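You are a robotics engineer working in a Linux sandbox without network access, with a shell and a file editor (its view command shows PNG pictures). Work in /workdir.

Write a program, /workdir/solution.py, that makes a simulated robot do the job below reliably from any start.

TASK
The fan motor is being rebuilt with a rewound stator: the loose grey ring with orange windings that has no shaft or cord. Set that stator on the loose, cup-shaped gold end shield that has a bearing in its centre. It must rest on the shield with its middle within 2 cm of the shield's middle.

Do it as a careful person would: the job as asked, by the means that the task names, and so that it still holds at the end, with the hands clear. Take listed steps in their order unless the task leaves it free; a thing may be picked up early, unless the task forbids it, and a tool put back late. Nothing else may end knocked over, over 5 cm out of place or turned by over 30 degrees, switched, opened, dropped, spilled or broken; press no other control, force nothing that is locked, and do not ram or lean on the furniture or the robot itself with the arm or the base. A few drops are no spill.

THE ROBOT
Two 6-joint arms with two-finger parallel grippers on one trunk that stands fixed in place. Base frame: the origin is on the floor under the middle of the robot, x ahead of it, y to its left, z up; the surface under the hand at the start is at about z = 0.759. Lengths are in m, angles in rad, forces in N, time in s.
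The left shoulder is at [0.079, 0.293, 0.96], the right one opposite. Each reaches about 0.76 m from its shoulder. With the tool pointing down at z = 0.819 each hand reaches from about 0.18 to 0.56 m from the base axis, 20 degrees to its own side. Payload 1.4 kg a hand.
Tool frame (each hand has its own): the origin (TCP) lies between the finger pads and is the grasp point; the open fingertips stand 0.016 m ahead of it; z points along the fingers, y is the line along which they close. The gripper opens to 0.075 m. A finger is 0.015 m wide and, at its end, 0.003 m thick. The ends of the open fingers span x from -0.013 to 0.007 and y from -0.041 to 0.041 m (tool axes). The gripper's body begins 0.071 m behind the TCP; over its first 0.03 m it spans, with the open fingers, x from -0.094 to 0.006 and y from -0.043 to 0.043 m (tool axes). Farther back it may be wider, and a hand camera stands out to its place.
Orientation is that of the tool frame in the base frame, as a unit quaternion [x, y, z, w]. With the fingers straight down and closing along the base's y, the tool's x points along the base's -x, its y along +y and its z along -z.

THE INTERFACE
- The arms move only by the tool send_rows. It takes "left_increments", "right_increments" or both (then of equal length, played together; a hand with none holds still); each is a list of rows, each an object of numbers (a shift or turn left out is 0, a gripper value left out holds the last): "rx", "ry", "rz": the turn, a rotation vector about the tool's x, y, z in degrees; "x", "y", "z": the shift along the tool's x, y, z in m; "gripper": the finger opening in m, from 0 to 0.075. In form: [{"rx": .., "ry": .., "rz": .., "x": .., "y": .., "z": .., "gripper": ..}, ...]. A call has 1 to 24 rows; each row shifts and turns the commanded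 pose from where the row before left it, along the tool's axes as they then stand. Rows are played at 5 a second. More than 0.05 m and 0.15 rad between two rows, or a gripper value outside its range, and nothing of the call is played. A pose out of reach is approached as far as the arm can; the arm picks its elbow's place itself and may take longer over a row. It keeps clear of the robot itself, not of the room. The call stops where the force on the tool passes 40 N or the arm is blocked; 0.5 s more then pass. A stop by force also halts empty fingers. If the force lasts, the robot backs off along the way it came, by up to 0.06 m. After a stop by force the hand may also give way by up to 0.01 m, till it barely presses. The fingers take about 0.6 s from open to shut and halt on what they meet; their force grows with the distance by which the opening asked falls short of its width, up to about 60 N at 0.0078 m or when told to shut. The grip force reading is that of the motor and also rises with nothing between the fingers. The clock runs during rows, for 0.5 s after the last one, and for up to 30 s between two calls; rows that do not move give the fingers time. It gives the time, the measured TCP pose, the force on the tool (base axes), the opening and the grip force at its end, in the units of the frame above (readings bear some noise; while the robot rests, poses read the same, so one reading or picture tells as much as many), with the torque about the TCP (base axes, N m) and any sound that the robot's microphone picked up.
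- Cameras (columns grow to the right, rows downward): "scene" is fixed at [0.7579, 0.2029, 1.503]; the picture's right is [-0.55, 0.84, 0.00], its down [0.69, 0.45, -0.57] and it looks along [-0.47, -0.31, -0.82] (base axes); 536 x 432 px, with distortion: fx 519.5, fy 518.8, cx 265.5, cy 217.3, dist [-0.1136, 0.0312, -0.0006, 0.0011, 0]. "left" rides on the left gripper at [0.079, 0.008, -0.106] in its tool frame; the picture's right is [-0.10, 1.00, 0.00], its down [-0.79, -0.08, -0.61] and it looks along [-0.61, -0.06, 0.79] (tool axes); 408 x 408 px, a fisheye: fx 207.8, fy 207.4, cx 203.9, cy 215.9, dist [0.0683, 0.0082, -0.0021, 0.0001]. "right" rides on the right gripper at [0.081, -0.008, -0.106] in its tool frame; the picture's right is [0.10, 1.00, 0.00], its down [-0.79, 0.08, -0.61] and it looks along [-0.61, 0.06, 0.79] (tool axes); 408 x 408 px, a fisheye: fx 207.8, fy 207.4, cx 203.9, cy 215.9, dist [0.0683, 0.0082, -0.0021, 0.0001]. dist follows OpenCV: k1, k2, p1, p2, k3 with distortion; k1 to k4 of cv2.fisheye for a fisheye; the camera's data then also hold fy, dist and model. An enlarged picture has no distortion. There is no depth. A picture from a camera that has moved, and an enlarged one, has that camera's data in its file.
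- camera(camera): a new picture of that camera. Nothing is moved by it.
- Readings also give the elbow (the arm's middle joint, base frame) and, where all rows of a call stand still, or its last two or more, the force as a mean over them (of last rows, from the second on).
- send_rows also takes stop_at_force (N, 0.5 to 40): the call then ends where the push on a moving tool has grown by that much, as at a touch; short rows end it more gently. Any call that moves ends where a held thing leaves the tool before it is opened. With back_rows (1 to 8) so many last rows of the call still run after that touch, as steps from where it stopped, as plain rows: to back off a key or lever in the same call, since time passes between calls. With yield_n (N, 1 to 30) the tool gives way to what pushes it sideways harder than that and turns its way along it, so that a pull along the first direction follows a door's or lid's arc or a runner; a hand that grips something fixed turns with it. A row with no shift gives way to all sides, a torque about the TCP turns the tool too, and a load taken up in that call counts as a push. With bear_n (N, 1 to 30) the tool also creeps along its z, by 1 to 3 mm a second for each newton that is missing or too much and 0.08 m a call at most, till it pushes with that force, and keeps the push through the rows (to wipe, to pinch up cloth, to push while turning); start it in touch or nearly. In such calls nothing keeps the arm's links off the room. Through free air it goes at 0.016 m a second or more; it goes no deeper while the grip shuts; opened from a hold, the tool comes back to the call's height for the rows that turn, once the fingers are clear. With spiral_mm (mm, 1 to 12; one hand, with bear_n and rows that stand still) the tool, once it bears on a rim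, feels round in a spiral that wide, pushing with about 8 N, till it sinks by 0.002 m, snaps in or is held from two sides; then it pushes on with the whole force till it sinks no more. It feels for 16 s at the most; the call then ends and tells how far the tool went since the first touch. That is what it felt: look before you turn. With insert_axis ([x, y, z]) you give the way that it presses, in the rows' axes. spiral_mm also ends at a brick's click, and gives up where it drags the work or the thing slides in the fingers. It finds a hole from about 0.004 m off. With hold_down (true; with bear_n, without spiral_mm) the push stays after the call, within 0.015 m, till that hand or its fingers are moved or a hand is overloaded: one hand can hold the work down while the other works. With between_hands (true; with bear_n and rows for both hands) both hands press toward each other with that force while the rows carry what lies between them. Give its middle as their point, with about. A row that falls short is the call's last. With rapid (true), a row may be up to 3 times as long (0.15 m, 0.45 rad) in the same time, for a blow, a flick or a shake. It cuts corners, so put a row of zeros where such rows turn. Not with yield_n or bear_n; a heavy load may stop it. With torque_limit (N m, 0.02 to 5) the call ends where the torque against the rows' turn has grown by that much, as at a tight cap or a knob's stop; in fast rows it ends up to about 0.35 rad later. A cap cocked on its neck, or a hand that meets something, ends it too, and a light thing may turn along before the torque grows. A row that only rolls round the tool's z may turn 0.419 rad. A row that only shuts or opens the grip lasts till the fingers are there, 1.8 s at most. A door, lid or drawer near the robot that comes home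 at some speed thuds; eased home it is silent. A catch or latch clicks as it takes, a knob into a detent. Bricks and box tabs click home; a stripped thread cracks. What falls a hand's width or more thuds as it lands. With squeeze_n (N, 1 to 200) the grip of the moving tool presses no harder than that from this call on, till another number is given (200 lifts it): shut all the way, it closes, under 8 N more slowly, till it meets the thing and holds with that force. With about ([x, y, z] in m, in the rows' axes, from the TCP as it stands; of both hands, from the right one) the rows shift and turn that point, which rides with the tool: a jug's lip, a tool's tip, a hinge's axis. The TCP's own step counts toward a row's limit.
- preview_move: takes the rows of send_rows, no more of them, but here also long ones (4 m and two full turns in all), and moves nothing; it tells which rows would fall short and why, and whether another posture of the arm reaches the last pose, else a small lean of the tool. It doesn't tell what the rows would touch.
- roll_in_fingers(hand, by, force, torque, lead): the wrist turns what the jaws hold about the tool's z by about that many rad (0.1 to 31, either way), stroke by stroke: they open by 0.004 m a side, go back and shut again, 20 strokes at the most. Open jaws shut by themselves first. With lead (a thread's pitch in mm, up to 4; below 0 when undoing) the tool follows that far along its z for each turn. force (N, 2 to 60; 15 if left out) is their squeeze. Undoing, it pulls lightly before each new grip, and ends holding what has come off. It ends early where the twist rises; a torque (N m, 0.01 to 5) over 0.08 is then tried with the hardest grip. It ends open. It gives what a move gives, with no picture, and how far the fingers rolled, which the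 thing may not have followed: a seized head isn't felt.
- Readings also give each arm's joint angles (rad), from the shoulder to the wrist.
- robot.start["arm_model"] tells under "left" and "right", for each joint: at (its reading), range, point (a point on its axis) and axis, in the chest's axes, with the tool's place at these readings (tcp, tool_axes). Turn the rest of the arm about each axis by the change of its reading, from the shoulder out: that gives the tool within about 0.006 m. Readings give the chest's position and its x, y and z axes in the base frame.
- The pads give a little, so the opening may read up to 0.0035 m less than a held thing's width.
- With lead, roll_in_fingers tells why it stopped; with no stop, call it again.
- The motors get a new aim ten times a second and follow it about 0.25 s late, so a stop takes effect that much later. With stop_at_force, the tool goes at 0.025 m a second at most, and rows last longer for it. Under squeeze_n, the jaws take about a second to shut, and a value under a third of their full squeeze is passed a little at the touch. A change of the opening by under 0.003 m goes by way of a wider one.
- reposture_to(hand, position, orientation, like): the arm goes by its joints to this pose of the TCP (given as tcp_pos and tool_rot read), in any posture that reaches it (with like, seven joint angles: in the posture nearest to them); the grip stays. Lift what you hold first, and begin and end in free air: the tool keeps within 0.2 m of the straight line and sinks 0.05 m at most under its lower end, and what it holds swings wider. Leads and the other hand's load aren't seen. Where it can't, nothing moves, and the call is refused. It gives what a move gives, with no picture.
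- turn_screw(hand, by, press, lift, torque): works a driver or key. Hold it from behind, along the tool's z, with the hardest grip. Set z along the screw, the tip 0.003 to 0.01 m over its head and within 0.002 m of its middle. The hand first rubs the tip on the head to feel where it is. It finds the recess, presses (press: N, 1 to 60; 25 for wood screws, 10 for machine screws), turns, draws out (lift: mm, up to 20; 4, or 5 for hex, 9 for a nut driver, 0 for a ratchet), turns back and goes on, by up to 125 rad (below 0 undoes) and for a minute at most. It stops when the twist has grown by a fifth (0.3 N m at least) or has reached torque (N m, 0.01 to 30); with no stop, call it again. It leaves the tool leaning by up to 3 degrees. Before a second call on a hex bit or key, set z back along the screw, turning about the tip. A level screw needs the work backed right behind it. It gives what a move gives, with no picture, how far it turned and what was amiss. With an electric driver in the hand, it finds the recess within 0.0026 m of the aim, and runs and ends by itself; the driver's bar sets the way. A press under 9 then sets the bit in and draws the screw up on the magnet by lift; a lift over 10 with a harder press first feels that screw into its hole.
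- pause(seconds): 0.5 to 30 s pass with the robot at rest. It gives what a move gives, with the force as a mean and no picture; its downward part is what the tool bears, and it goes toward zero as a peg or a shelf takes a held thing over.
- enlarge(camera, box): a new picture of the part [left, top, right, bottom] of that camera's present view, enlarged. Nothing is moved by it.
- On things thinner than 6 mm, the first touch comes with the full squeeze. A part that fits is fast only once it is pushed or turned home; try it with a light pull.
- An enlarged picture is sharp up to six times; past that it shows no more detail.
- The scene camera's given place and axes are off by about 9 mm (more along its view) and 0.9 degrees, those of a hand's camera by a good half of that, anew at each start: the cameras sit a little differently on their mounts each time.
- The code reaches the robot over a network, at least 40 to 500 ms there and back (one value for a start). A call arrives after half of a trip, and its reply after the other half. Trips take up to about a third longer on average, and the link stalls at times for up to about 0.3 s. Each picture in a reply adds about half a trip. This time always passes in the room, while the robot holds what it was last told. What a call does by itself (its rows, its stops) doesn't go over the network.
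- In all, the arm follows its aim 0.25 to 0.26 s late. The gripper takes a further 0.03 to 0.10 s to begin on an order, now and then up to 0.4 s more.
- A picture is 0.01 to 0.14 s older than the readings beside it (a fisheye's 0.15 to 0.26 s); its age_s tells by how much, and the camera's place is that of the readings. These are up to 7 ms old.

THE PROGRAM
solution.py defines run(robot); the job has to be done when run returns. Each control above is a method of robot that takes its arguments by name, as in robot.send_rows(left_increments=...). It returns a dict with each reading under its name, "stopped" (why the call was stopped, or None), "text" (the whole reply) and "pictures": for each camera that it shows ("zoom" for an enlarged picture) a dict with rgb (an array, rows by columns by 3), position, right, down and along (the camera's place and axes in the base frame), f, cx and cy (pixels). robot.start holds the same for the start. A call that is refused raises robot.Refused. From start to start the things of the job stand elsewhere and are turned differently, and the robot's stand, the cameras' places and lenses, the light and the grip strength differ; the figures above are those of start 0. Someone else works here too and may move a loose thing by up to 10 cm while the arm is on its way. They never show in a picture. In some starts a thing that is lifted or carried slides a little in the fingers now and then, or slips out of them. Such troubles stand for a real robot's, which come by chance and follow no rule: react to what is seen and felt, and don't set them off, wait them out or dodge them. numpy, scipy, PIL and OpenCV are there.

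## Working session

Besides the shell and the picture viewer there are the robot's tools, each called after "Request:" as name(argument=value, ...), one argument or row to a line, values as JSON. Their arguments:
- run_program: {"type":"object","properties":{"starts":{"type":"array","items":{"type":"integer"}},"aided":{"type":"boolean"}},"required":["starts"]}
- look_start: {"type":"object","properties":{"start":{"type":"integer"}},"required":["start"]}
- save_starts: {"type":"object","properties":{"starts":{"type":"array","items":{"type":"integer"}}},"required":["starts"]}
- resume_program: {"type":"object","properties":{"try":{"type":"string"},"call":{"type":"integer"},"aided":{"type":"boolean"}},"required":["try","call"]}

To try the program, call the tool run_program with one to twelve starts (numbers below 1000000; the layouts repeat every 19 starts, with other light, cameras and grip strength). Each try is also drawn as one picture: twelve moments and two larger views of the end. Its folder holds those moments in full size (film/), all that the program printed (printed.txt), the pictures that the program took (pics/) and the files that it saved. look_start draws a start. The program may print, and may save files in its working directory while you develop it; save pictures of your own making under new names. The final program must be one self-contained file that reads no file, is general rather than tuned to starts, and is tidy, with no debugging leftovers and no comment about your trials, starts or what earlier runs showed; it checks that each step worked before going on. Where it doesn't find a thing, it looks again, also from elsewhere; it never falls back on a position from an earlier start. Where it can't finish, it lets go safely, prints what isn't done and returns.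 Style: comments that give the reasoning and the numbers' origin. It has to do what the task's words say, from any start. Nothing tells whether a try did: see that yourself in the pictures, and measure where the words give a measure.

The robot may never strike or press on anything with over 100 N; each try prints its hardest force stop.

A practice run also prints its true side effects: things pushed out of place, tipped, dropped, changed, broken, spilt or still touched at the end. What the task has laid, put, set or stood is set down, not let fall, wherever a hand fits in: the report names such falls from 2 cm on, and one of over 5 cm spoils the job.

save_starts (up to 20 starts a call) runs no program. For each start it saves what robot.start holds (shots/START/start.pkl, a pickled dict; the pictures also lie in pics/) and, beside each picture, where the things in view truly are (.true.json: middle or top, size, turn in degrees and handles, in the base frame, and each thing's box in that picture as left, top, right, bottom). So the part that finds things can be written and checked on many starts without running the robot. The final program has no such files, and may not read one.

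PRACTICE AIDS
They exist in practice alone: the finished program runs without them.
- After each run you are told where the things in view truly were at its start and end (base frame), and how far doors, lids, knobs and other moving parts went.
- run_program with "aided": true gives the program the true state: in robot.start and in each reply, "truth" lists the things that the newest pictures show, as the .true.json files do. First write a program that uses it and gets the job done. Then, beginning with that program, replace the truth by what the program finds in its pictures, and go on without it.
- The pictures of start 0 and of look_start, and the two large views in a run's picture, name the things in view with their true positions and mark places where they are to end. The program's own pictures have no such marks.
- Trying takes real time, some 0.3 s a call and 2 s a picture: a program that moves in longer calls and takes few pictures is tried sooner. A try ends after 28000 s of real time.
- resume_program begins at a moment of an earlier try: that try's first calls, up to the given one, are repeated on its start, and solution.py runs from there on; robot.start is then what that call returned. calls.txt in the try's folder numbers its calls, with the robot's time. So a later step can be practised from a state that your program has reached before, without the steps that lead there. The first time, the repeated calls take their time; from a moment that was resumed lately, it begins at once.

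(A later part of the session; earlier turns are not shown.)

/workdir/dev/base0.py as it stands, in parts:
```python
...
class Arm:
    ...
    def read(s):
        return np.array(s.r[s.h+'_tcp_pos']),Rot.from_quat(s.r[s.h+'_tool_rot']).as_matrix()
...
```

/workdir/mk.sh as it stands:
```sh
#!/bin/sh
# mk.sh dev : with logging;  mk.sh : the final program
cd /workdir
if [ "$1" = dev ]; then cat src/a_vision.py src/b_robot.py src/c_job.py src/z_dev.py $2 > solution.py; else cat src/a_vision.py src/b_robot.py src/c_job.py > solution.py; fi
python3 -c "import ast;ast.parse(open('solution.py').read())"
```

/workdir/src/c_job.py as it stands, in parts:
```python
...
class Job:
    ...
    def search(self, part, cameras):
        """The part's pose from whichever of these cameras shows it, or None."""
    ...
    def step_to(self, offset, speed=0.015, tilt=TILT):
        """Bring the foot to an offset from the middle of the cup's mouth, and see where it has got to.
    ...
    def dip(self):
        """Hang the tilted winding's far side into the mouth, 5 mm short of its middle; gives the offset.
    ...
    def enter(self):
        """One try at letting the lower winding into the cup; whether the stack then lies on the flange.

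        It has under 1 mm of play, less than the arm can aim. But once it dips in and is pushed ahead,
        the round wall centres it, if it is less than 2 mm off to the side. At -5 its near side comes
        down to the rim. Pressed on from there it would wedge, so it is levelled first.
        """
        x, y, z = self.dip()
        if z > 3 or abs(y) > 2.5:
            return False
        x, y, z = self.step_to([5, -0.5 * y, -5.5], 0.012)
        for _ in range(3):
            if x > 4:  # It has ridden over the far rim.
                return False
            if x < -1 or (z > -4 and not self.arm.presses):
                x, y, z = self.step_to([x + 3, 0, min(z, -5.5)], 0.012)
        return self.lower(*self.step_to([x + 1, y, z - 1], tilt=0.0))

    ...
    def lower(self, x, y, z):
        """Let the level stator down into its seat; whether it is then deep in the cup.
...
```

```bash
cd /workdir; cat src/z_dev.py src/x_exp.py src/x_moved.py; ls runs | tail -8; cat runs/029_start129/log.txt | cut -c1-200 | sed -n 1,200p
```

```text
# ---- development logging (not part of the final program)
import pickle, time
np.set_printoptions(precision=1, suppress=True, linewidth=200)
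_T, _FITS, _R = {}, [], []
def _note(r):
    for t in (r.get('truth') or []): _T[t['name']] = t
    if 'text' in r and ('short' in r['text'] or 'reach' in r['text']) and 'clock' in r: print('TEXT', [l for l in r['text'].splitlines() if 'short' in l or 'reach' in l])
    if r.get('stopped'): print('STOPPED', r['stopped'])
    if 'clock' in r: _T['clock'] = r['clock']
    return r
class _Robot:
    def __init__(s, robot): s._r = robot; s.start = _note(robot.start); s.Refused = robot.Refused
    def __getattr__(s, k): return lambda **kw: _note(getattr(s._r, k)(**kw))
def _tr():
    if 'rewound stator' not in _T or 'front end shield' not in _T: return ''
    a, b = _T['rewound stator'], _T['front end shield']
    return 'T %s %s %s' % (np.array(a['centre']) * 1e3, a['tilt'], np.array(b['centre'][:2]) * 1e3)
def _off(j):
    if 'rewound stator' not in _T or 'front end shield' not in _T: return ''
    a, b = _T['rewound stator'], _T['front end shield']
    return (np.array(a['centre']) - b['centre']) @ turn(UP * j.yaw) * 1e3 - [23 * np.sin(a['tilt'] * DEG), 0, 35]
_depth = [0]
def _wrapfit(f, tag):
    def g(view, part, guess, *a, **k):
        t = time.process_time(); _depth[0] += 1; s, p = f(view, part, guess, *a, **k); _depth[0] -= 1
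        if not _depth[0]:
            _FITS.append(dict(tag=tag, part=part.name, pic=view.picture, cam=(view.camera.rot, view.camera.pos), screens=[(getattr(s_, 'tip', None), q.rot, q.pos) for s_, q in view.screens],
                              guess=(guess.rot, guess.pos), score=s, pose=(p.rot, p.pos), truth={k: _T.get(k) for k in ('rewound stator', 'front end shield')}))
            print('   #%d %s %s %.2f at %s moved %s tilt %.0f cpu %.1f t %.0f %s' % (len(_FITS) - 1, tag, part.name[-6:], s, p.pos * 1e3, (p.pos - guess.pos) * 1e3, angle_between(p.axis, UP) / DEG, time.process_time() - t, _T['clock'], _tr()))
        return s, p
    return g
locate, track, follow = _wrapfit(locate, 'locate'), _wrapfit(track, 'track'), _wrapfit(follow, 'follow')
Job.see_stator.__defaults__ = (track,)
def _wrap(cls, name, after):
    f = getattr(cls, name)
    def g(self, *a, **k):
        r = f(self, *a, **k); print(name, after(self, r, *a)); return r
    setattr(cls, name, g)
_wrap(Job, 'choose_posture', lambda j, r: '%s lean %.0f yaw %.0f' % (j.arm.hand, j.lean / DEG, j.yaw / DEG))
_wrap(Job, 'step_to', lambda j, r, o, *a: '%s -> %s true %s F %s elbow %.2f' % (np.array(o, float), r, _off(j), j.arm.reading[j.arm.hand + '_wrist_force'], j.arm.joints[2]))
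_wrap(Job, 'see_held', lambda j, r, *a: 'off %s turned %.1f opening %.1f' % ((j.grasp(STATOR.COIL_Z * UP) - PINCH) * 1e3, angle_between(j.grasp.axis, tool_axes(0, j.lean)[2]) / DEG, j.arm.opening * 1e3))
_wrap(Job, 'set_down', lambda j, r: j.foot * 1e3)
_wrap(Arm, 'calibrate', lambda a, r: '%s score %.2f' % (a.camera.mount.pos * 1e3, _T['fit']))
_wrap(Job, 'enter', lambda j, r: r)
_wrap(Job, 'heading_for', lambda j, r, *a: '%.0f' % (r / DEG))
_MOVES = []
_shift = Arm.shift_aim
def _shift_aim(a, first, aim, speed):
    import sys
    f = sys._getframe(1); ctx = []
    while f: ctx.append(f.f_code.co_name); f = f.f_back
    loc = sys._getframe(1).f_locals
    rec = dict(hand=a.hand, aim0=a.aim.copy(), q0=a.joints, aim1=aim.copy(), way=a.way.copy(), load=a.load, speed=speed, ctx=ctx, target=loc.get('target'), now=loc.get('now'),
               F0=a.reading[a.hand + '_wrist_force'], tool0=a.tool.pos)
    _shift(a, first, aim, speed)
    rec.update(q1=a.joints, now1=a.inverse(a.tool, a.joints)[0], F1=a.reading[a.hand + '_wrist_force'], tool1=a.tool.pos, J=a.forward(a.joints)[1], goal=loc['goal'].pos if 'goal' in loc else None)
    _MOVES.append(rec)
Arm.shift_aim = _shift_aim
_fit = fit
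def fit(*a, **k):
    r = _fit(*a, **k); _T['fit'] = r[0]; return r
_run = run
def run(robot):
    import io, contextlib
    out = io.StringIO()
    try:
        with contextlib.redirect_stdout(out): _run(_Robot(robot))
    finally:
        open('log.txt', 'w').write(out.getvalue()); pickle.dump(_FITS, open('fits.pkl', 'wb')); pickle.dump(_MOVES, open('moves.pkl', 'wb'))
        print('\n'.join(l for l in out.getvalue().splitlines() if l.startswith(('Done', 'Not', 'Setback', 'enter', 'choose'))))

_bias = [0.0]
_st = Job.step_to
def _biased(self, offset, *a, **k):
    r = _st(self, [offset[0], offset[1] + _bias[0], offset[2]], *a, **k)
    _T['fmax'] = max(_T.get('fmax', -9), self.arm.reading[self.arm.hand + '_wrist_force'][2]); _T['n'] = _T.get('n', 0) + 1
    return r - [0, _bias[0], 0]
Job.step_to = _biased
def _many(self):
    if _T.get('k', 0) > 3: _T['k'] = 3
    for b in (0, 1.2, -1.2, 0)[_T.get('k', 0):]:
        _bias[0] = b; _T['k'] = _T.get('k', 0) + 1; _T['fmax'] = -9; _T['n'] = 0
        self.reach_shield(); p = np.array(_T['front end shield']['centre'])
        ok = Job.enter.__closure__[[c for c in range(3) if callable(Job.enter.__closure__[c].cell_contents) and getattr(Job.enter.__closure__[c].cell_contents, '__name__', '') == 'enter'][0]].cell_contents(self)
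        print('enter bias %.1f %s n %d F %.0f moved %.0f z %.0f' % (b, ok, _T['n'], _T['fmax'], np.linalg.norm(p - _T['front end shield']['centre']) * 1e3, _T['rewound stator']['centre'][2] * 1e3))
    self.release()
Job.set_on_shield = _many

# fake: both parts are up to 10 cm from where they were first seen
_find = Job.find
def _false(self, part):
    pose = _find(self, part)
    if not _T.get('faked' + part.name):
        _T['faked' + part.name] = True
        rng = np.random.default_rng(int(abs(pose.pos[0]) * 1e7))
        for _ in range(100):
            d = heading(rng.uniform(0, 6.28)) * rng.uniform(.05, .10); q = pose.pos + d
            if q[0] > .215 and level_distance(q, self.arms[0].base) < .62 and (part is STATOR or level_distance(q, self.stator.pos) > .1): break
        print('choose FAKE', part.name, d * 1e3)
        pose = Pose(pose.rot, q)
    return pose
Job.find = _false
028_start185
028_start189
029_start128
029_start129
029_start171
029_start173
029_start185
029_start189
   #0 locate stator 0.72 at [ 561.  -112.7  782.7] moved [2.  1.3 0.7] tilt 2 cpu 0.9 t 2 T [561. -97. 782.] 0 [439. -56.]
   #1 locate shield 0.66 at [448.1 -63.4 787.4] moved [ 3.1 -3.4  4.4] tilt 1 cpu 0.6 t 2 T [561. -97. 782.] 0 [439. -56.]
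choose_posture right lean 32 yaw 20
calibrate [  72.8   -6.4 -105.8] score 0.90
   #2 locate stator 0.63 at [564.2 -91.8 783.9] moved [ 2.5 20.7  1.9] tilt 0 cpu 0.8 t 13 T [561. -97. 782.] 0 [439. -56.]
choose_posture right lean 36 yaw 22
calibrate [  72.7   -6.3 -105.6] score 0.94
   #3 locate stator 0.61 at [561.9 -89.7 784.6] moved [-1.5  2.4  0.8] tilt 1 cpu 0.8 t 18 T [561. -97. 782.] 0 [439. -56.]
   #4 track stator 0.73 at [561.8 -91.3 784.3] moved [-0.4 -0.4 -0.3] tilt 0 cpu 0.2 t 24 T [561. -97. 782.] 0 [439. -56.]
   #5 track stator 0.75 at [561.4 -91.  784.1] moved [-0.4  0.4 -0.1] tilt 0 cpu 0.1 t 27 T [561. -97. 782.] 0 [439. -56.]
   #6 track stator 0.75 at [561.3 -91.  784. ] moved [-0.2  1.   0.3] tilt 0 cpu 0.1 t 30 T [561. -96. 782.] 0 [439. -56.]
see_held off [1.1 0.  1.2] turned 0.2 opening 63.1
   #7 track stator 0.75 at [563.  -90.  822.5] moved [0.1 0.  0. ] tilt 0 cpu 0.2 t 34 T [561. -96. 819.] 0 [439. -56.]
see_held off [ 1.  -0.   1.2] turned 0.1 opening 63.1
heading_for 32
   #8 track stator 0.73 at [480.9 -41.5 822.5] moved [ 0.3  0.1 -0.3] tilt 0 cpu 0.1 t 38 T [480. -48. 819.] 0 [439. -56.]
see_held off [ 0.9 -0.1  1.6] turned 0.1 opening 63.1
   #9 locate shield 0.66 at [439.5 -47.4 787.5] moved [-6.7 14.3  4.5] tilt 0 cpu 0.9 t 38 T [480. -48. 819.] 0 [439. -56.]
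   #10 track stator 0.74 at [436.4 -50.4 823.1] moved [-0.2 -0.   0.2] tilt 8 cpu 0.2 t 43 T [436. -56. 820.] 8 [439. -56.]
see_held off [ 1.  -0.   1.3] turned 0.1 opening 63.1
   #11 follow shield 0.60 at [439.5 -51.1 787.3] moved [ 0.2 -3.4 -0.4] tilt 1 cpu 0.1 t 43 T [436. -56. 820.] 8 [439. -56.]
step_to [-5.  0. 15.] -> [-5.7  2.2 13.1] true [-5.8  1.6 14. ] F [2.6, 1.3, -4.4] elbow 1.77
   #12 track stator 0.75 at [439.5 -50.1 825.4] moved [-0.  0.  0.] tilt 7 cpu 0.1 t 45 T [438. -54. 822.] 7 [439. -56.]
see_held off [1.  0.  1.3] turned 0.1 opening 63.1
   #13 follow shield 0.65 at [440.6 -52.7 787. ] moved [ 1.1 -1.6 -0.2] tilt 0 cpu 0.1 t 45 T [438. -54. 822.] 7 [439. -56.]
step_to [-5.7  0.  13.1] -> [-2.4  2.9 15.6] true [-2.6  2.2 16. ] F [4.7, 3.8, -4.3] elbow 1.78
   #14 track stator 0.75 at [440.1 -52.9 825.9] moved [-0. -0.  0.] tilt 8 cpu 0.2 t 48 T [438. -56. 823.] 8 [439. -56.]
see_held off [ 1.  -0.   1.3] turned 0.1 opening 63.1
   #15 follow shield 0.64 at [440.9 -53.1 786.5] moved [ 0.3 -0.3 -0.6] tilt 0 cpu 0.1 t 48 T [438. -56. 823.] 8 [439. -56.]
step_to [-3.   0.  15.6] -> [-3.9  0.6 16.7] true [-4.1  0.5 17. ] F [-4.0, -1.9, -2.4] elbow 1.76
   #16 track stator 0.73 at [439.8 -55.  810.4] moved [ 0.   0.  -0.1] tilt 8 cpu 0.1 t 52 T [438. -59. 808.] 8 [439. -56.]
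see_held off [1.  0.  1.4] turned 0.2 opening 63.1
   #17 follow shield 0.62 at [440.6 -52.9 786.2] moved [-0.3  0.2 -0.3] tilt 1 cpu 0.1 t 52 T [438. -59. 808.] 8 [439. -56.]
step_to [-5.  0.  0.] -> [-5.2 -1.4  1.4] true [-5.6 -2.   2. ] F [0.7, 0.5, -2.4] elbow 1.79
   #18 track stator 0.72 at [439.2 -53.7 809.6] moved [-0. -0.  0.] tilt 8 cpu 0.2 t 54 T [438. -58. 806.] 8 [439. -56.]
see_held off [1.  0.  1.4] turned 0.2 opening 63.1
   #19 follow shield 0.59 at [440.5 -52.2 787. ] moved [-0.1  0.7  0.8] tilt 0 cpu 0.1 t 54 T [438. -58. 806.] 8 [439. -56.]
step_to [-5.2  0.   1.4] -> [-5.  -0.4 -0.2] true [-5.1 -1.2  0. ] F [4.4, 3.4, -3.8] elbow 1.80
   #20 track stator 0.73 at [443.7 -49.1 802.2] moved [-0. -0. -0.] tilt 9 cpu 0.1 t 58 T [443. -55. 799.] 8 [440. -56.]
see_held off [ 1.1 -0.   1.4] turned 0.3 opening 63.1
   #21 follow shield 0.60 at [440.4 -50.4 786.6] moved [-0.1  1.9 -0.4] tilt 1 cpu 0.1 t 58 T [443. -55. 799.] 8 [440. -56.]
step_to [ 5.   0.2 -5.5] -> [-0.1 -0.6 -7.1] true [-0.1 -0.7 -7. ] F [-4.5, -3.4, -3.4] elbow 1.76
   #22 track stator 0.73 at [444.3 -49.1 802.7] moved [-0.  -0.1  0.1] tilt 1 cpu 0.1 t 61 T [443. -55. 799.] 1 [442. -55.]
see_held off [ 1.1 -0.   1.3] turned 0.2 opening 63.1
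   #23 follow shield 0.57 at [443.2 -49.2 787. ] moved [2.8 1.2 0.4] tilt 0 cpu 0.1 t 61 T [443. -55. 799.] 1 [442. -55.]
step_to [ 0.9 -0.6 -8.1] -> [ 4.2 -1.1 -6.8] true [ 0.4 -0.5 -7. ] F [4.8, 2.4, -4.7] elbow 1.99
   #24 track stator 0.70 at [443.  -50.2 797.7] moved [ 0.  -0.   0.1] tilt 0 cpu 0.2 t 64 T [441. -55. 795.] 1 [442. -55.]
see_held off [ 1.1 -0.1  1.3] turned 0.1 opening 63.1
   #25 follow shield 0.67 at [443.5 -50.4 785.8] moved [ 3.1  0.  -0.8] tilt 0 cpu 0.1 t 64 T [441. -55. 795.] 1 [442. -55.]
step_to [  1.7  -1.1 -12.8] -> [ -0.1   0.3 -11.1] true [ -1.3   0.5 -11. ] F [-0.3, -0.2, -1.4] elbow 2.00
   #26 track stator 0.63 at [442.9 -50.2 793.4] moved [ 0. -0. -0.] tilt 0 cpu 0.1 t 68 T [441. -54. 790.] 0 [442. -55.]
see_held off [ 1.1 -0.1  1.3] turned 0.1 opening 63.1
   #27 follow shield 0.73 at [443.7 -50.7 785.9] moved [ 0.2 -0.3  0.2] tilt 0 cpu 0.1 t 68 T [441. -54. 790.] 0 [442. -55.]
step_to [ -0.1   0.3 -17.1] -> [ -0.4   0.8 -15.5] true [ -0.3   1.4 -16. ] F [-3.3, -1.2, -1.6] elbow 2.00
   #28 track stator 0.64 at [444.7 -49.4 793.1] moved [-0.  0. -0.] tilt 0 cpu 0.2 t 70 T [443. -54. 790.] 0 [442. -55.]
see_held off [ 1.  -0.1  1.3] turned 0.3 opening 63.1
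   #29 follow shield 0.71 at [443.8 -50.4 785.8] moved [ 0.2  0.3 -0.1] tilt 0 cpu 0.1 t 70 T [443. -54. 790.] 0 [442. -55.]
step_to [ -0.4   0.8 -19. ] -> [  1.3   0.4 -15.7] true [  1.4   0.3 -16. ] F [-4.8, -2.0, 0.9] elbow 1.99
enter bias 0.0 True n 10 F 1 moved 3 z 790
heading_for 33
   #30 track stator 0.75 at [478.5 -27.8 824.3] moved [ 0.2  0.1 -0.2] tilt 0 cpu 0.1 t 77 T [476. -32. 821.] 1 [441. -55.]
see_held off [ 0.9 -0.1  1.6] turned 0.2 opening 63.1
   #31 locate shield 0.66 at [441.6 -48.9 787.4] moved [-2.3  1.6  1.5] tilt 0 cpu 0.8 t 77 T [476. -32. 821.] 1 [441. -55.]
   #32 track stator 0.76 at [439. -48. 825.] moved [-0.2 -0.   0.3] tilt 8 cpu 0.1 t 81 T [438. -54. 822.] 8 [441. -55.]
see_held off [1.  0.  1.3] turned 0.2 opening 63.1
   #33 follow shield 0.64 at [442.  -50.2 787.2] moved [ 0.1 -1.2 -0.1] tilt 1 cpu 0.1 t 81 T [438. -54. 822.] 8 [441. -55.]
step_to [-5.   1.2 15. ] -> [-4.6  3.6 15.1] true [-5.2  2.5 16. ] F [3.8, 1.1, -4.7] elbow 1.75
   #34 track stator 0.75 at [440.6 -51.  826. ] moved [-0. -0. -0.] tilt 8 cpu 0.1 t 84 T [439. -55. 823.] 8 [441. -55.]
see_held off [1.  0.  1.3] turned 0.2 opening 63.1
   #35 follow shield 0.65 at [443.1 -51.9 787.3] moved [ 1.1 -1.7  0.1] tilt 1 cpu 0.1 t 84 T [439. -55. 823.] 8 [441. -55.]
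step_to [-4.6  1.2 15.1] -> [-4.8  2.2 16. ] true [-4.9  1.1 17. ] F [4.3, 3.2, -3.8] elbow 1.75
   #36 track stator 0.72 at [440.4 -50.8 810.3] moved [-0.  -0.  -0.1] tilt 8 cpu 0.1 t 87 T [439. -55. 808.] 8 [441. -55.]
see_held off [ 1.1 -0.   1.3] turned 0.3 opening 63.1
   #37 follow shield 0.60 at [442.9 -51.9 786.4] moved [-0.2 -0.  -0.9] tilt 1 cpu 0.1 t 87 T [439. -55. 808.] 8 [441. -55.]
step_to [-5.   1.2  0. ] -> [-4.8  2.2  1.2] true [-4.9  1.1  2. ] F [-0.4, 0.3, -1.9] elbow 1.78
   #38 track stator 0.73 at [446.7 -47.9 802.3] moved [ 0.   0.  -0.1] tilt 8 cpu 0.1 t 91 T [445. -52. 799.] 8 [442. -54.]
see_held off [1.  0.  1.4] turned 0.4 opening 63.1
   #39 follow shield 0.60 at [443.7 -50.3 786.7] moved [0.8 1.6 0.3] tilt 1 cpu 0.1 t 91 T [445. -52. 799.] 8 [442. -54.]
step_to [ 5.   0.7 -5.5] -> [ 0.5  0.4 -7.1] true [ 0.4  0.  -7. ] F [-5.3, -2.8, -3.1] elbow 1.75
   #40 track stator 0.73 at [447.1 -49.2 803.1] moved [-0.1 -0.1  0.1] tilt 0 cpu 0.1 t 94 T [445. -53. 800.] 0 [444. -53.]
see_held off [ 1.1 -0.   1.2] turned 0.3 opening 63.1
   #41 follow shield 0.59 at [445.8 -49.8 786.8] moved [2.1 0.5 0.1] tilt 0 cpu 0.2 t 94 T [445. -53. 800.] 0 [444. -53.]
step_to [ 1.5  0.4 -8.1] -> [ 1.5 -0.3 -6.7] true [ 0.8 -0.5 -6. ] F [3.5, 3.1, -4.4] elbow 1.97
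   #42 track stator 0.69 at [445.4 -50.3 797.2] moved [0.1 0.  0. ] tilt 0 cpu 0.1 t 97 T [443. -55. 794.] 1 [444. -53.]
see_held off [ 1.  -0.   1.3] turned 0.2 opening 63.1
   #43 follow shield 0.67 at [445.6 -49.4 785.9] moved [-0.2  0.4 -0.9] tilt 0 cpu 0.2 t 97 T [443. -55. 794.] 1 [444. -53.]
step_to [ -1.   -0.3 -12.7] -> [ -0.5  -0.7 -11.8] true [ -2.3  -1.1 -12. ] F [-0.1, 0.6, -1.5] elbow 1.99
   #44 track stator 0.65 at [446.5 -49.1 793.4] moved [-0.1 -0.   0.1] tilt 0 cpu 0.2 t 101 T [445. -54. 790.] 1 [444. -53.]
see_held off [ 1.1 -0.   1.2] turned 0.3 opening 63.1
   #45 follow shield 0.72 at [445.2 -48.8 786.1] moved [-0.4  0.6  0.1] tilt 0 cpu 0.1 t 101 T [445. -54. 790.] 1 [444. -53.]
step_to [ -0.5  -0.7 -17.8] -> [  1.1  -0.9 -15.7] true [ -0.1  -1.4 -16. ] F [-3.5, -2.1, -1.8] elbow 1.98
   #46 track stator 0.65 at [447.2 -49.7 793.1] moved [ 0.  -0.  -0.1] tilt 0 cpu 0.2 t 104 T [445. -54. 790.] 1 [444. -53.]
see_held off [ 1.1 -0.   1.2] turned 0.3 opening 63.1
   #47 follow shield 0.71 at [445.8 -49.5 785.8] moved [ 0.6 -0.6 -0.3] tilt 0 cpu 0.1 t 104 T [445. -54. 790.] 1 [444. -53.]
step_to [  1.1  -0.9 -19. ] -> [  1.1  -0.9 -15.7] true [ -0.1  -1.4 -16. ] F [-4.7, -2.1, 0.4] elbow 1.98
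enter bias 1.2 True n 8 F 0 moved 4 z 790
heading_for 33
   #48 track stator 0.75 at [479.4 -26.7 824.8] moved [ 0.2  0.3 -0.2] tilt 0 cpu 0.2 t 110 T [478. -33. 821.] 0 [443. -54.]
see_held off [ 0.9 -0.   1.6] turned 0.4 opening 63.1
   #49 locate shield 0.66 at [442.2 -46.7 787.4] moved [-3.5  2.7  1.6] tilt 0 cpu 0.8 t 110 T [478. -33. 821.] 0 [443. -54.]
   #50 track stator 0.75 at [441.3 -50.1 822.9] moved [-0.2 -0.1  0.3] tilt 8 cpu 0.2 t 114 T [440. -56. 820.] 8 [443. -54.]
see_held off [ 1.  -0.   1.3] turned 0.3 opening 63.1
   #51 follow shield 0.64 at [444.  -49.7 787.2] moved [ 1.7 -3.  -0.1] tilt 1 cpu 0.1 t 114 T [440. -56. 820.] 8 [443. -54.]
step_to [-5.  -1.2 15. ] -> [-5.8  1.  12.9] true [-6.8 -0.  14. ] F [3.2, 2.1, -5.0] elbow 1.75
   #52 track stator 0.76 at [442.2 -51.  824.3] moved [-0.  0.  0.] tilt 8 cpu 0.2 t 117 T [440. -54. 821.] 8 [443. -54.]
see_held off [1.  0.  1.2] turned 0.2 opening 63.1
   #53 follow shield 0.65 at [444.8 -51.8 787.2] moved [ 0.7 -2.1  0. ] tilt 1 cpu 0.1 t 117 T [440. -54. 821.] 8 [443. -54.]
step_to [-5.8 -1.2 12.9] -> [-4.9  2.  14.3] true [-5.7  1.6 15. ] F [2.5, 3.2, -4.3] elbow 1.75
   #54 track stator 0.76 at [443.4 -54.5 823.7] moved [ 0.  0. -0.] tilt 8 cpu 0.1 t 120 T [441. -58. 821.] 8 [443. -54.]
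see_held off [1.  0.  1.3] turned 0.3 opening 63.1
   #55 follow shield 0.64 at [445.  -51.8 786.6] moved [ 0.3  0.  -0.7] tilt 1 cpu 0.1 t 120 T [441. -58. 821.] 8 [443. -54.]
step_to [-4.9 -1.2 14.3] -> [-6.2 -1.2 14.4] true [-7.1 -2.3 15. ] F [-4.5, -2.0, -3.1] elbow 1.75
   #56 track stator 0.71 at [445.  -52.2 810.5] moved [-0.  0. -0.] tilt 8 cpu 0.1 t 123 T [444. -57. 808.] 8 [443. -54.]
see_held off [1.  0.  1.3] turned 0.3 opening 62.9
   #57 follow shield 0.62 at [443.7 -50.2 786.2] moved [-1.3  1.6 -0.3] tilt 1 cpu 0.2 t 123 T [444. -57. 808.] 8 [443. -54.]
step_to [-5.  -1.2  0. ] -> [-3.2 -2.4  1.5] true [-4.  -3.1  2. ] F [-0.2, -0.6, -1.4] elbow 1.77
   #58 track stator 0.71 at [454.3 -46.1 810.4] moved [-0.  -0.1 -0. ] tilt 7 cpu 0.1 t 127 T [454. -52. 808.] 7 [449. -51.]
see_held off [ 1.1 -0.   1.3] turned 0.3 opening 62.9
   #59 follow shield 0.62 at [449.6 -45.7 786.1] moved [ 5.8  4.5 -0.1] tilt 1 cpu 0.1 t 127 T [454. -52. 808.] 7 [449. -51.]
step_to [ 5.  -0.6 -5.5] -> [ 1.  -3.   1.4] true [ 0.8 -3.6  2. ] F [-5.3, -3.0, 0.1] elbow 1.74
   #60 track stator 0.74 at [458.5 -42.3 810.1] moved [ 0.  0. -0.] tilt 7 cpu 0.1 t 131 T [458. -49. 808.] 7 [454. -48.]
see_held off [1.1 0.  1.3] turned 0.3 opening 63.1
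   #61 follow shield 0.62 at [453.5 -41.9 786. ] moved [ 4.   3.8 -0.1] tilt 1 cpu 0.1 t 131 T [458. -49. 808.] 7 [454. -48.]
step_to [ 4.  -1.2 -5.5] -> [ 1.  -3.   1.3] true [ 0. -3.  2.] F [-4.2, -3.5, 0.9] elbow 1.69
   #62 track stator 0.73 at [464.7 -40.3 809. ] moved [-0. -0.  0.] tilt 8 cpu 0.1 t 134 T [465. -47. 807.] 7 [460. -45.]
see_held off [1.1 0.  1.3] turned 0.4 opening 63.1
   #63 follow shield 0.28 at [459.9 -40.3 787. ] moved [6.4 1.7 1. ] tilt 1 cpu 0.1 t 134 T [465. -47. 807.] 7 [460. -45.]
step_to [ 4.  -1.2 -5.5] -> [ 7.2 -5.   0.2] true [ 0.3 -4.4 -4. ] F [-4.5, -3.7, 2.4] elbow 1.65
enter bias -1.2 False n 7 F 2 moved 20 z 807
heading_for 33
   #64 track stator 0.75 at [485.8 -19.2 823.9] moved [ 0.2  0.1 -0.2] tilt 0 cpu 0.1 t 141 T [485. -26. 820.] 0 [458. -43.]
see_held off [ 1.  -0.   1.5] turned 0.3 opening 63.2
   #65 locate shield 0.65 at [457.  -35.1 787.5] moved [3.5 6.8 1.5] tilt 0 cpu 0.8 t 141 T [485. -26. 820.] 0 [458. -43.]
   #66 track stator 0.76 at [456.8 -35.5 826.3] moved [-0.1 -0.1  0.3] tilt 8 cpu 0.1 t 145 T [456. -41. 822.] 7 [458. -43.]
see_held off [1.  0.  1.2] turned 0.2 opening 63.2
   #67 follow shield 0.67 at [458.2 -38.4 787.7] moved [ 1.3 -3.2  0.2] tilt 1 cpu 0.1 t 145 T [456. -41. 822.] 7 [458. -43.]
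step_to [-5.  0. 15.] -> [-2.6  3.1 15.8] true [-3.4  2.8 16. ] F [2.8, 1.0, -5.1] elbow 1.65
   #68 track stator 0.76 at [456.3 -38.1 826.4] moved [ 0. -0.  0.] tilt 8 cpu 0.1 t 148 T [454. -42. 823.] 8 [458. -43.]
see_held off [1.  0.  1.2] turned 0.2 opening 63.2
   #69 follow shield 0.67 at [459.2 -40.5 786.8] moved [ 1.  -2.2 -0.9] tilt 1 cpu 0.1 t 148 T [454. -42. 823.] 8 [458. -43.]
step_to [-3.   0.  15.8] -> [-4.4  3.7 16.8] true [-6.  3. 17.] F [-4.5, -1.9, -4.4] elbow 1.64
   #70 track stator 0.76 at [459.  -41.5 827.1] moved [ 0. -0. -0.] tilt 8 cpu 0.1 t 151 T [457. -45. 823.] 8 [458. -43.]
see_held off [ 1.  -0.   1.2] turned 0.2 opening 63.2
   #71 follow shield 0.68 at [459.9 -40.5 787.3] moved [0.7 0.1 0.6] tilt 1 cpu 0.1 t 151 T [457. -45. 823.] 8 [458. -43.]
step_to [-4.4  0.  16.8] -> [-4.5 -0.5 17. ] true [-5.1 -1.1 17. ] F [4.1, 2.1, -4.8] elbow 1.64
   #72 track stator 0.74 at [459.2 -40.9 810.6] moved [-0.  0. -0.] tilt 8 cpu 0.3 t 155 T [458. -45. 808.] 8 [458. -43.]
see_held off [1.  0.  1.3] turned 0.3 opening 63.2
   #73 follow shield 0.62 at [459.2 -40.  786.6] moved [-0.7  0.4 -0.7] tilt 1 cpu 0.3 t 155 T [458. -45. 808.] 8 [458. -43.]
step_to [-5.  0.  0.] -> [-3.6 -0.7  1.2] true [-4.3 -1.7  2. ] F [-0.7, -0.1, -1.0] elbow 1.67
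   #74 track stator 0.74 at [463.9 -36.2 801.9] moved [-0.1 -0.1  0. ] tilt 9 cpu 0.1 t 159 T [463. -42. 799.] 8 [460. -44.]
see_held off [1.1 0.  1.2] turned 0.4 opening 63.2
   #75 follow shield 0.63 at [460.9 -38.3 786.6] moved [1.7 1.8 0. ] tilt 1 cpu 0.1 t 159 T [463. -42. 799.] 8 [460. -44.]
step_to [ 5.   0.4 -5.5] -> [ 0.2  0.  -7.5] true [ 0.4  0.  -7. ] F [-3.9, -2.8, -3.3] elbow 1.63
   #76 track stator 0.73 at [463.9 -36.9 802.7] moved [-0. -0.  0.] tilt 0 cpu 0.1 t 162 T [462. -41. 799.] 0 [462. -42.]
see_held off [1.1 0.  1.2] turned 0.3 opening 63.0
   #77 follow shield 0.58 at [463.7 -38.2 787.3] moved [2.8 0.1 0.6] tilt 0 cpu 0.1 t 162 T [462. -41. 799.] 0 [462. -42.]
step_to [ 1.2  0.  -8.5] -> [ 1.   1.  -7.5] true [ 0.5  0.8 -7. ] F [3.4, 2.9, -4.7] elbow 1.86
   #78 track stator 0.69 at [462.2 -37.4 797.4] moved [ 0.1 -0.   0. ] tilt 1 cpu 0.1 t 165 T [460. -42. 794.] 1 [462. -42.]
see_held off [ 1.1 -0.   1.2] turned 0.2 opening 63.0
   #79 follow shield 0.72 at [463.4 -37.7 786.1] moved [-0.3  0.4 -1.1] tilt 1 cpu 0.1 t 165 T [460. -42. 794.] 1 [462. -42.]
step_to [ -1.5   1.  -13.5] -> [ -0.6   1.  -11.7] true [ -2.1   1.1 -12. ] F [0.1, 0.9, -1.4] elbow 1.89
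   #80 track stator 0.67 at [463.4 -36.2 793.9] moved [ 0.  -0.   0.1] tilt 1 cpu 0.1 t 168 T [463. -42. 790.] 1 [461. -42.]
see_held off [ 1.  -0.1  1.2] turned 0.2 opening 63.0
   #81 follow shield 0.75 at [462.4 -35.7 785.6] moved [-1.1  2.  -0.5] tilt 1 cpu 0.1 t 168 T [463. -42. 790.] 1 [461. -42.]
step_to [ -0.6   1.  -17.7] -> [  0.8  -1.1 -14.8] true [  1.3  -1.1 -16. ] F [-4.1, -2.2, -1.1] elbow 1.88
   #82 track stator 0.66 at [464.7 -37.6 793.1] moved [-0.1 -0.1  0. ] tilt 0 cpu 0.1 t 171 T [463. -42. 790.] 0 [462. -42.]
see_held off [ 1.1 -0.   1.1] turned 0.3 opening 63.1
   #83 follow shield 0.76 at [463.5 -37.3 785.1] moved [ 1.1 -1.6 -0.5] tilt 1 cpu 0.1 t 171 T [463. -42. 790.] 0 [462. -42.]
step_to [  0.8  -1.1 -19. ] -> [  0.8  -0.9 -15. ] true [  0.8  -0.5 -16. ] F [-4.4, -2.8, 0.9] elbow 1.86
enter bias 0.0 True n 9 F 1 moved 4 z 790
   #84 track stator 0.64 at [464.9 -38.6 793. ] moved [ 0.2 -1.  -0.2] tilt 0 cpu 0.1 t 180 T [463. -42. 790.] 0 [462. -42.]
Done: the stator rests in the end shield, 2 mm off its middle.
```

```bash
cd /workdir; cat > dev/e60.py <<'E'
import re,glob,numpy as np
for f in sorted(glob.glob('runs/02[3-9]_start*/log.txt')):
    L=open(f).read().splitlines()
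    sh=None; seq=[]
    for l in L:
        m=re.search(r'(follow|locate) shield ([\d.]+) at \[([^\]]*)\].*T \[[^\]]*\] \d+ \[([^\]]*)\]',l)
        if m:
            p=np.array(m.group(3).split(),float); t=np.array(m.group(4).split(),float)
            if float(m.group(2))>.58 or m.group(1)=='locate': sh=p
        m=re.match(r'step_to \[([^\]]*)\] -> \[([^\]]*)\]',l)
        if m: seq.append((np.array(m.group(1).split(),float),np.array(m.group(2).split(),float),sh.copy(),t))
        if l.startswith('enter'):
            k=[i for i,s in enumerate(seq) if s[0][0]==5 and s[0][2]==-5.5]
            if k:
                k=k[0]; out='dip %s'%seq[k-1][1]
                for s in seq[k:k+4]:
                    out+=' | %s d%.0f/%.0f'%(s[1],np.linalg.norm((s[2]-seq[k-1][2])[:2]),np.linalg.norm(s[3]-seq[k-1][3]))
                    if s[1][2]<-4: break
                if seq[k][1][2]>-4 or abs(seq[k-1][1][1])>1.5: print(f.split('/')[1],l[:22],out)
            seq=[]
E
python3 dev/e60.py
```

```text
023_start133 enter True dip [-3.9 -0.4  1.9] | [ 1.8  0.1 -1. ] d2/2 | [ 1.4  0.2 -4.7] d6/6
023_start136 enter True dip [-6.   1.3 -2. ] | [ 1.  -0.4 -1.1] d3/2 | [ 0.9 -0.2 -4.5] d7/8
023_start143 enter True dip [-5.2  0.2 -0.7] | [ 1.  -0.3 -3.1] d2/2 | [ 0.8 -0.1 -4.7] d2/5
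024_start141 enter True dip [-6.3  0.9  1.4] | [ 0.9  0.1 -3.6] d3/3 | [ 0.9  0.2 -5.7] d6/5
025_start155 enter False dip [-4.8 -0.2 -0.1] | [9.  0.5 2.7] d0/1
025_start159 enter True dip [-2.8 -0.2  0. ] | [-2.8 -0.5 -1.1] d1/0 | [-2.5 -0.7 -0.7] d1/0 | [-2.3 -0.9 -0.9] d1/0 | [-2.4 -1.  -2.5] d1/1
028_start173 enter bias 1.2 True n  dip [-5.   1.9  1. ] | [ 0.2  0.9 -8.1] d1/1
028_start178 enter bias -1.2 True n dip [-3.  -1.2  0. ] | [ 0.2 -0.2 -3.7] d1/1 | [-0.1  0.  -7. ] d4/4
028_start182 enter bias -1.2 True n dip [-6.6 -2.3  0.7] | [-0.2 -0.1 -9. ] d4/4
028_start185 enter bias 1.2 True n  dip [-3.2  2.1  0.5] | [-0.  -0.  -6.1] d1/1
028_start185 enter bias 0.0 True n  dip [-3.8 -1.6  1.7] | [ 0.1 -0.4 -6.3] d2/3
028_start189 enter bias 1.2 True n  dip [-5.1  2.2  0.6] | [-0.  -0.2 -6.2] d0/2
029_start129 enter bias 1.2 True n  dip [-4.8  2.2  1.2] | [ 0.5  0.4 -7.1] d2/1
029_start129 enter bias -1.2 False  dip [-3.2 -2.4  1.5] | [ 1.  -3.   1.4] d7/7 | [ 1.  -3.   1.3] d13/13 | [ 7.2 -5.   0.2] d13/19
029_start173 enter bias -1.2 True n dip [-8.9 -0.8 -0.1] | [ 1.   0.2 -3.9] d4/3 | [ 0.8  0.  -5.5] d7/7
029_start185 enter bias 1.2 True n  dip [-2.1  1.7 -0.5] | [ 0.7  0.4 -0.7] d0/0 | [-0.1  0.  -8.3] d1/1
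029_start185 enter bias -1.2 True n dip [-4.9 -2.1 -0.1] | [ 0.7  0.1 -5.3] d1/2
029_start189 enter bias -1.2 True n dip [-6.2 -1.6 -1.1] | [-0.2 -0.2 -8.8] d3/3
```

```bash
cd /workdir; python3 - <<'E'
p='src/c_job.py'; s=open(p).read()
old=s[s.index("        x, y, z = self.dip()\n        if z > 3"):s.index("        return self.lower(*self.step_to([x + 1")]
new='''        x, y, z = self.dip()
        if z > 3 or abs(y) > 2.2:
            return False
        x, y, z = self.step_to([5, -0.5 * y, -5.5], 0.012)
        for _ in range(3):
            if x > 4 or abs(y) > 2:  # Not centred: it rides on the rim, and would drag the shield along.
                return False
            if x < -1 or (z > -4 and not self.arm.presses):
                x, y, z = self.step_to([x + 3, 0, min(z, -5.5)], 0.012)
'''
s=s.replace(old,new)
open(p,'w').write(s)
E
cat > dev/e61.py <<'E'
import re,glob,numpy as np
# how large is |y| after a push in entries that worked
ys=[]
for f in sorted(glob.glob('runs/02[3-9]_start*/log.txt')):
    seq=[]
    for l in open(f).read().splitlines():
        m=re.match(r'step_to \[([^\]]*)\] -> \[([^\]]*)\]',l)
        if m: seq.append((np.array(m.group(1).split(),float),np.array(m.group(2).split(),float)))
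        if l.startswith('enter'):
            k=[i for i,s in enumerate(seq) if s[0][0]==5 and s[0][2]==-5.5]
            if k and 'True' in l: ys.append(seq[k[0]][1])
            seq=[]
ys=np.array(ys); print(len(ys)); print(np.sort(abs(ys[:,1]))[-10:], np.sort(ys[:,0])[-10:]); print(ys[np.argsort(-abs(ys[:,1]))[:5]], ys[np.argsort(-ys[:,0])[:5]])
E
python3 dev/e61.py
```

```text
77
[0.5 0.6 0.6 0.6 0.7 0.7 0.8 0.9 1.  1.1] [1.3 1.8 1.8 1.8 1.8 1.9 2.  2.1 2.6 3.3]
[[ 1.8  1.1 -7.3]
 [ 1.8  1.  -7. ]
 [ 0.2  0.9 -8.1]
 [ 0.4 -0.8 -7.1]
 [ 0.4  0.7 -6.4]] [[ 3.3 -0.4 -5.8]
 [ 2.6  0.  -5.6]
 [ 2.1 -0.1 -6.7]
 [ 2.   0.6 -6.5]
 [ 1.9 -0.7 -8.9]]
```

```bash
cd /workdir; ./mk.sh; cp -r src src_v4; python3 -m pyflakes solution.py 2>&1 | head; wc solution.py; awk 'length>120' solution.py | head
```

```text
python3.13: No module named pyflakes
 1195  7969 59206 solution.py
```

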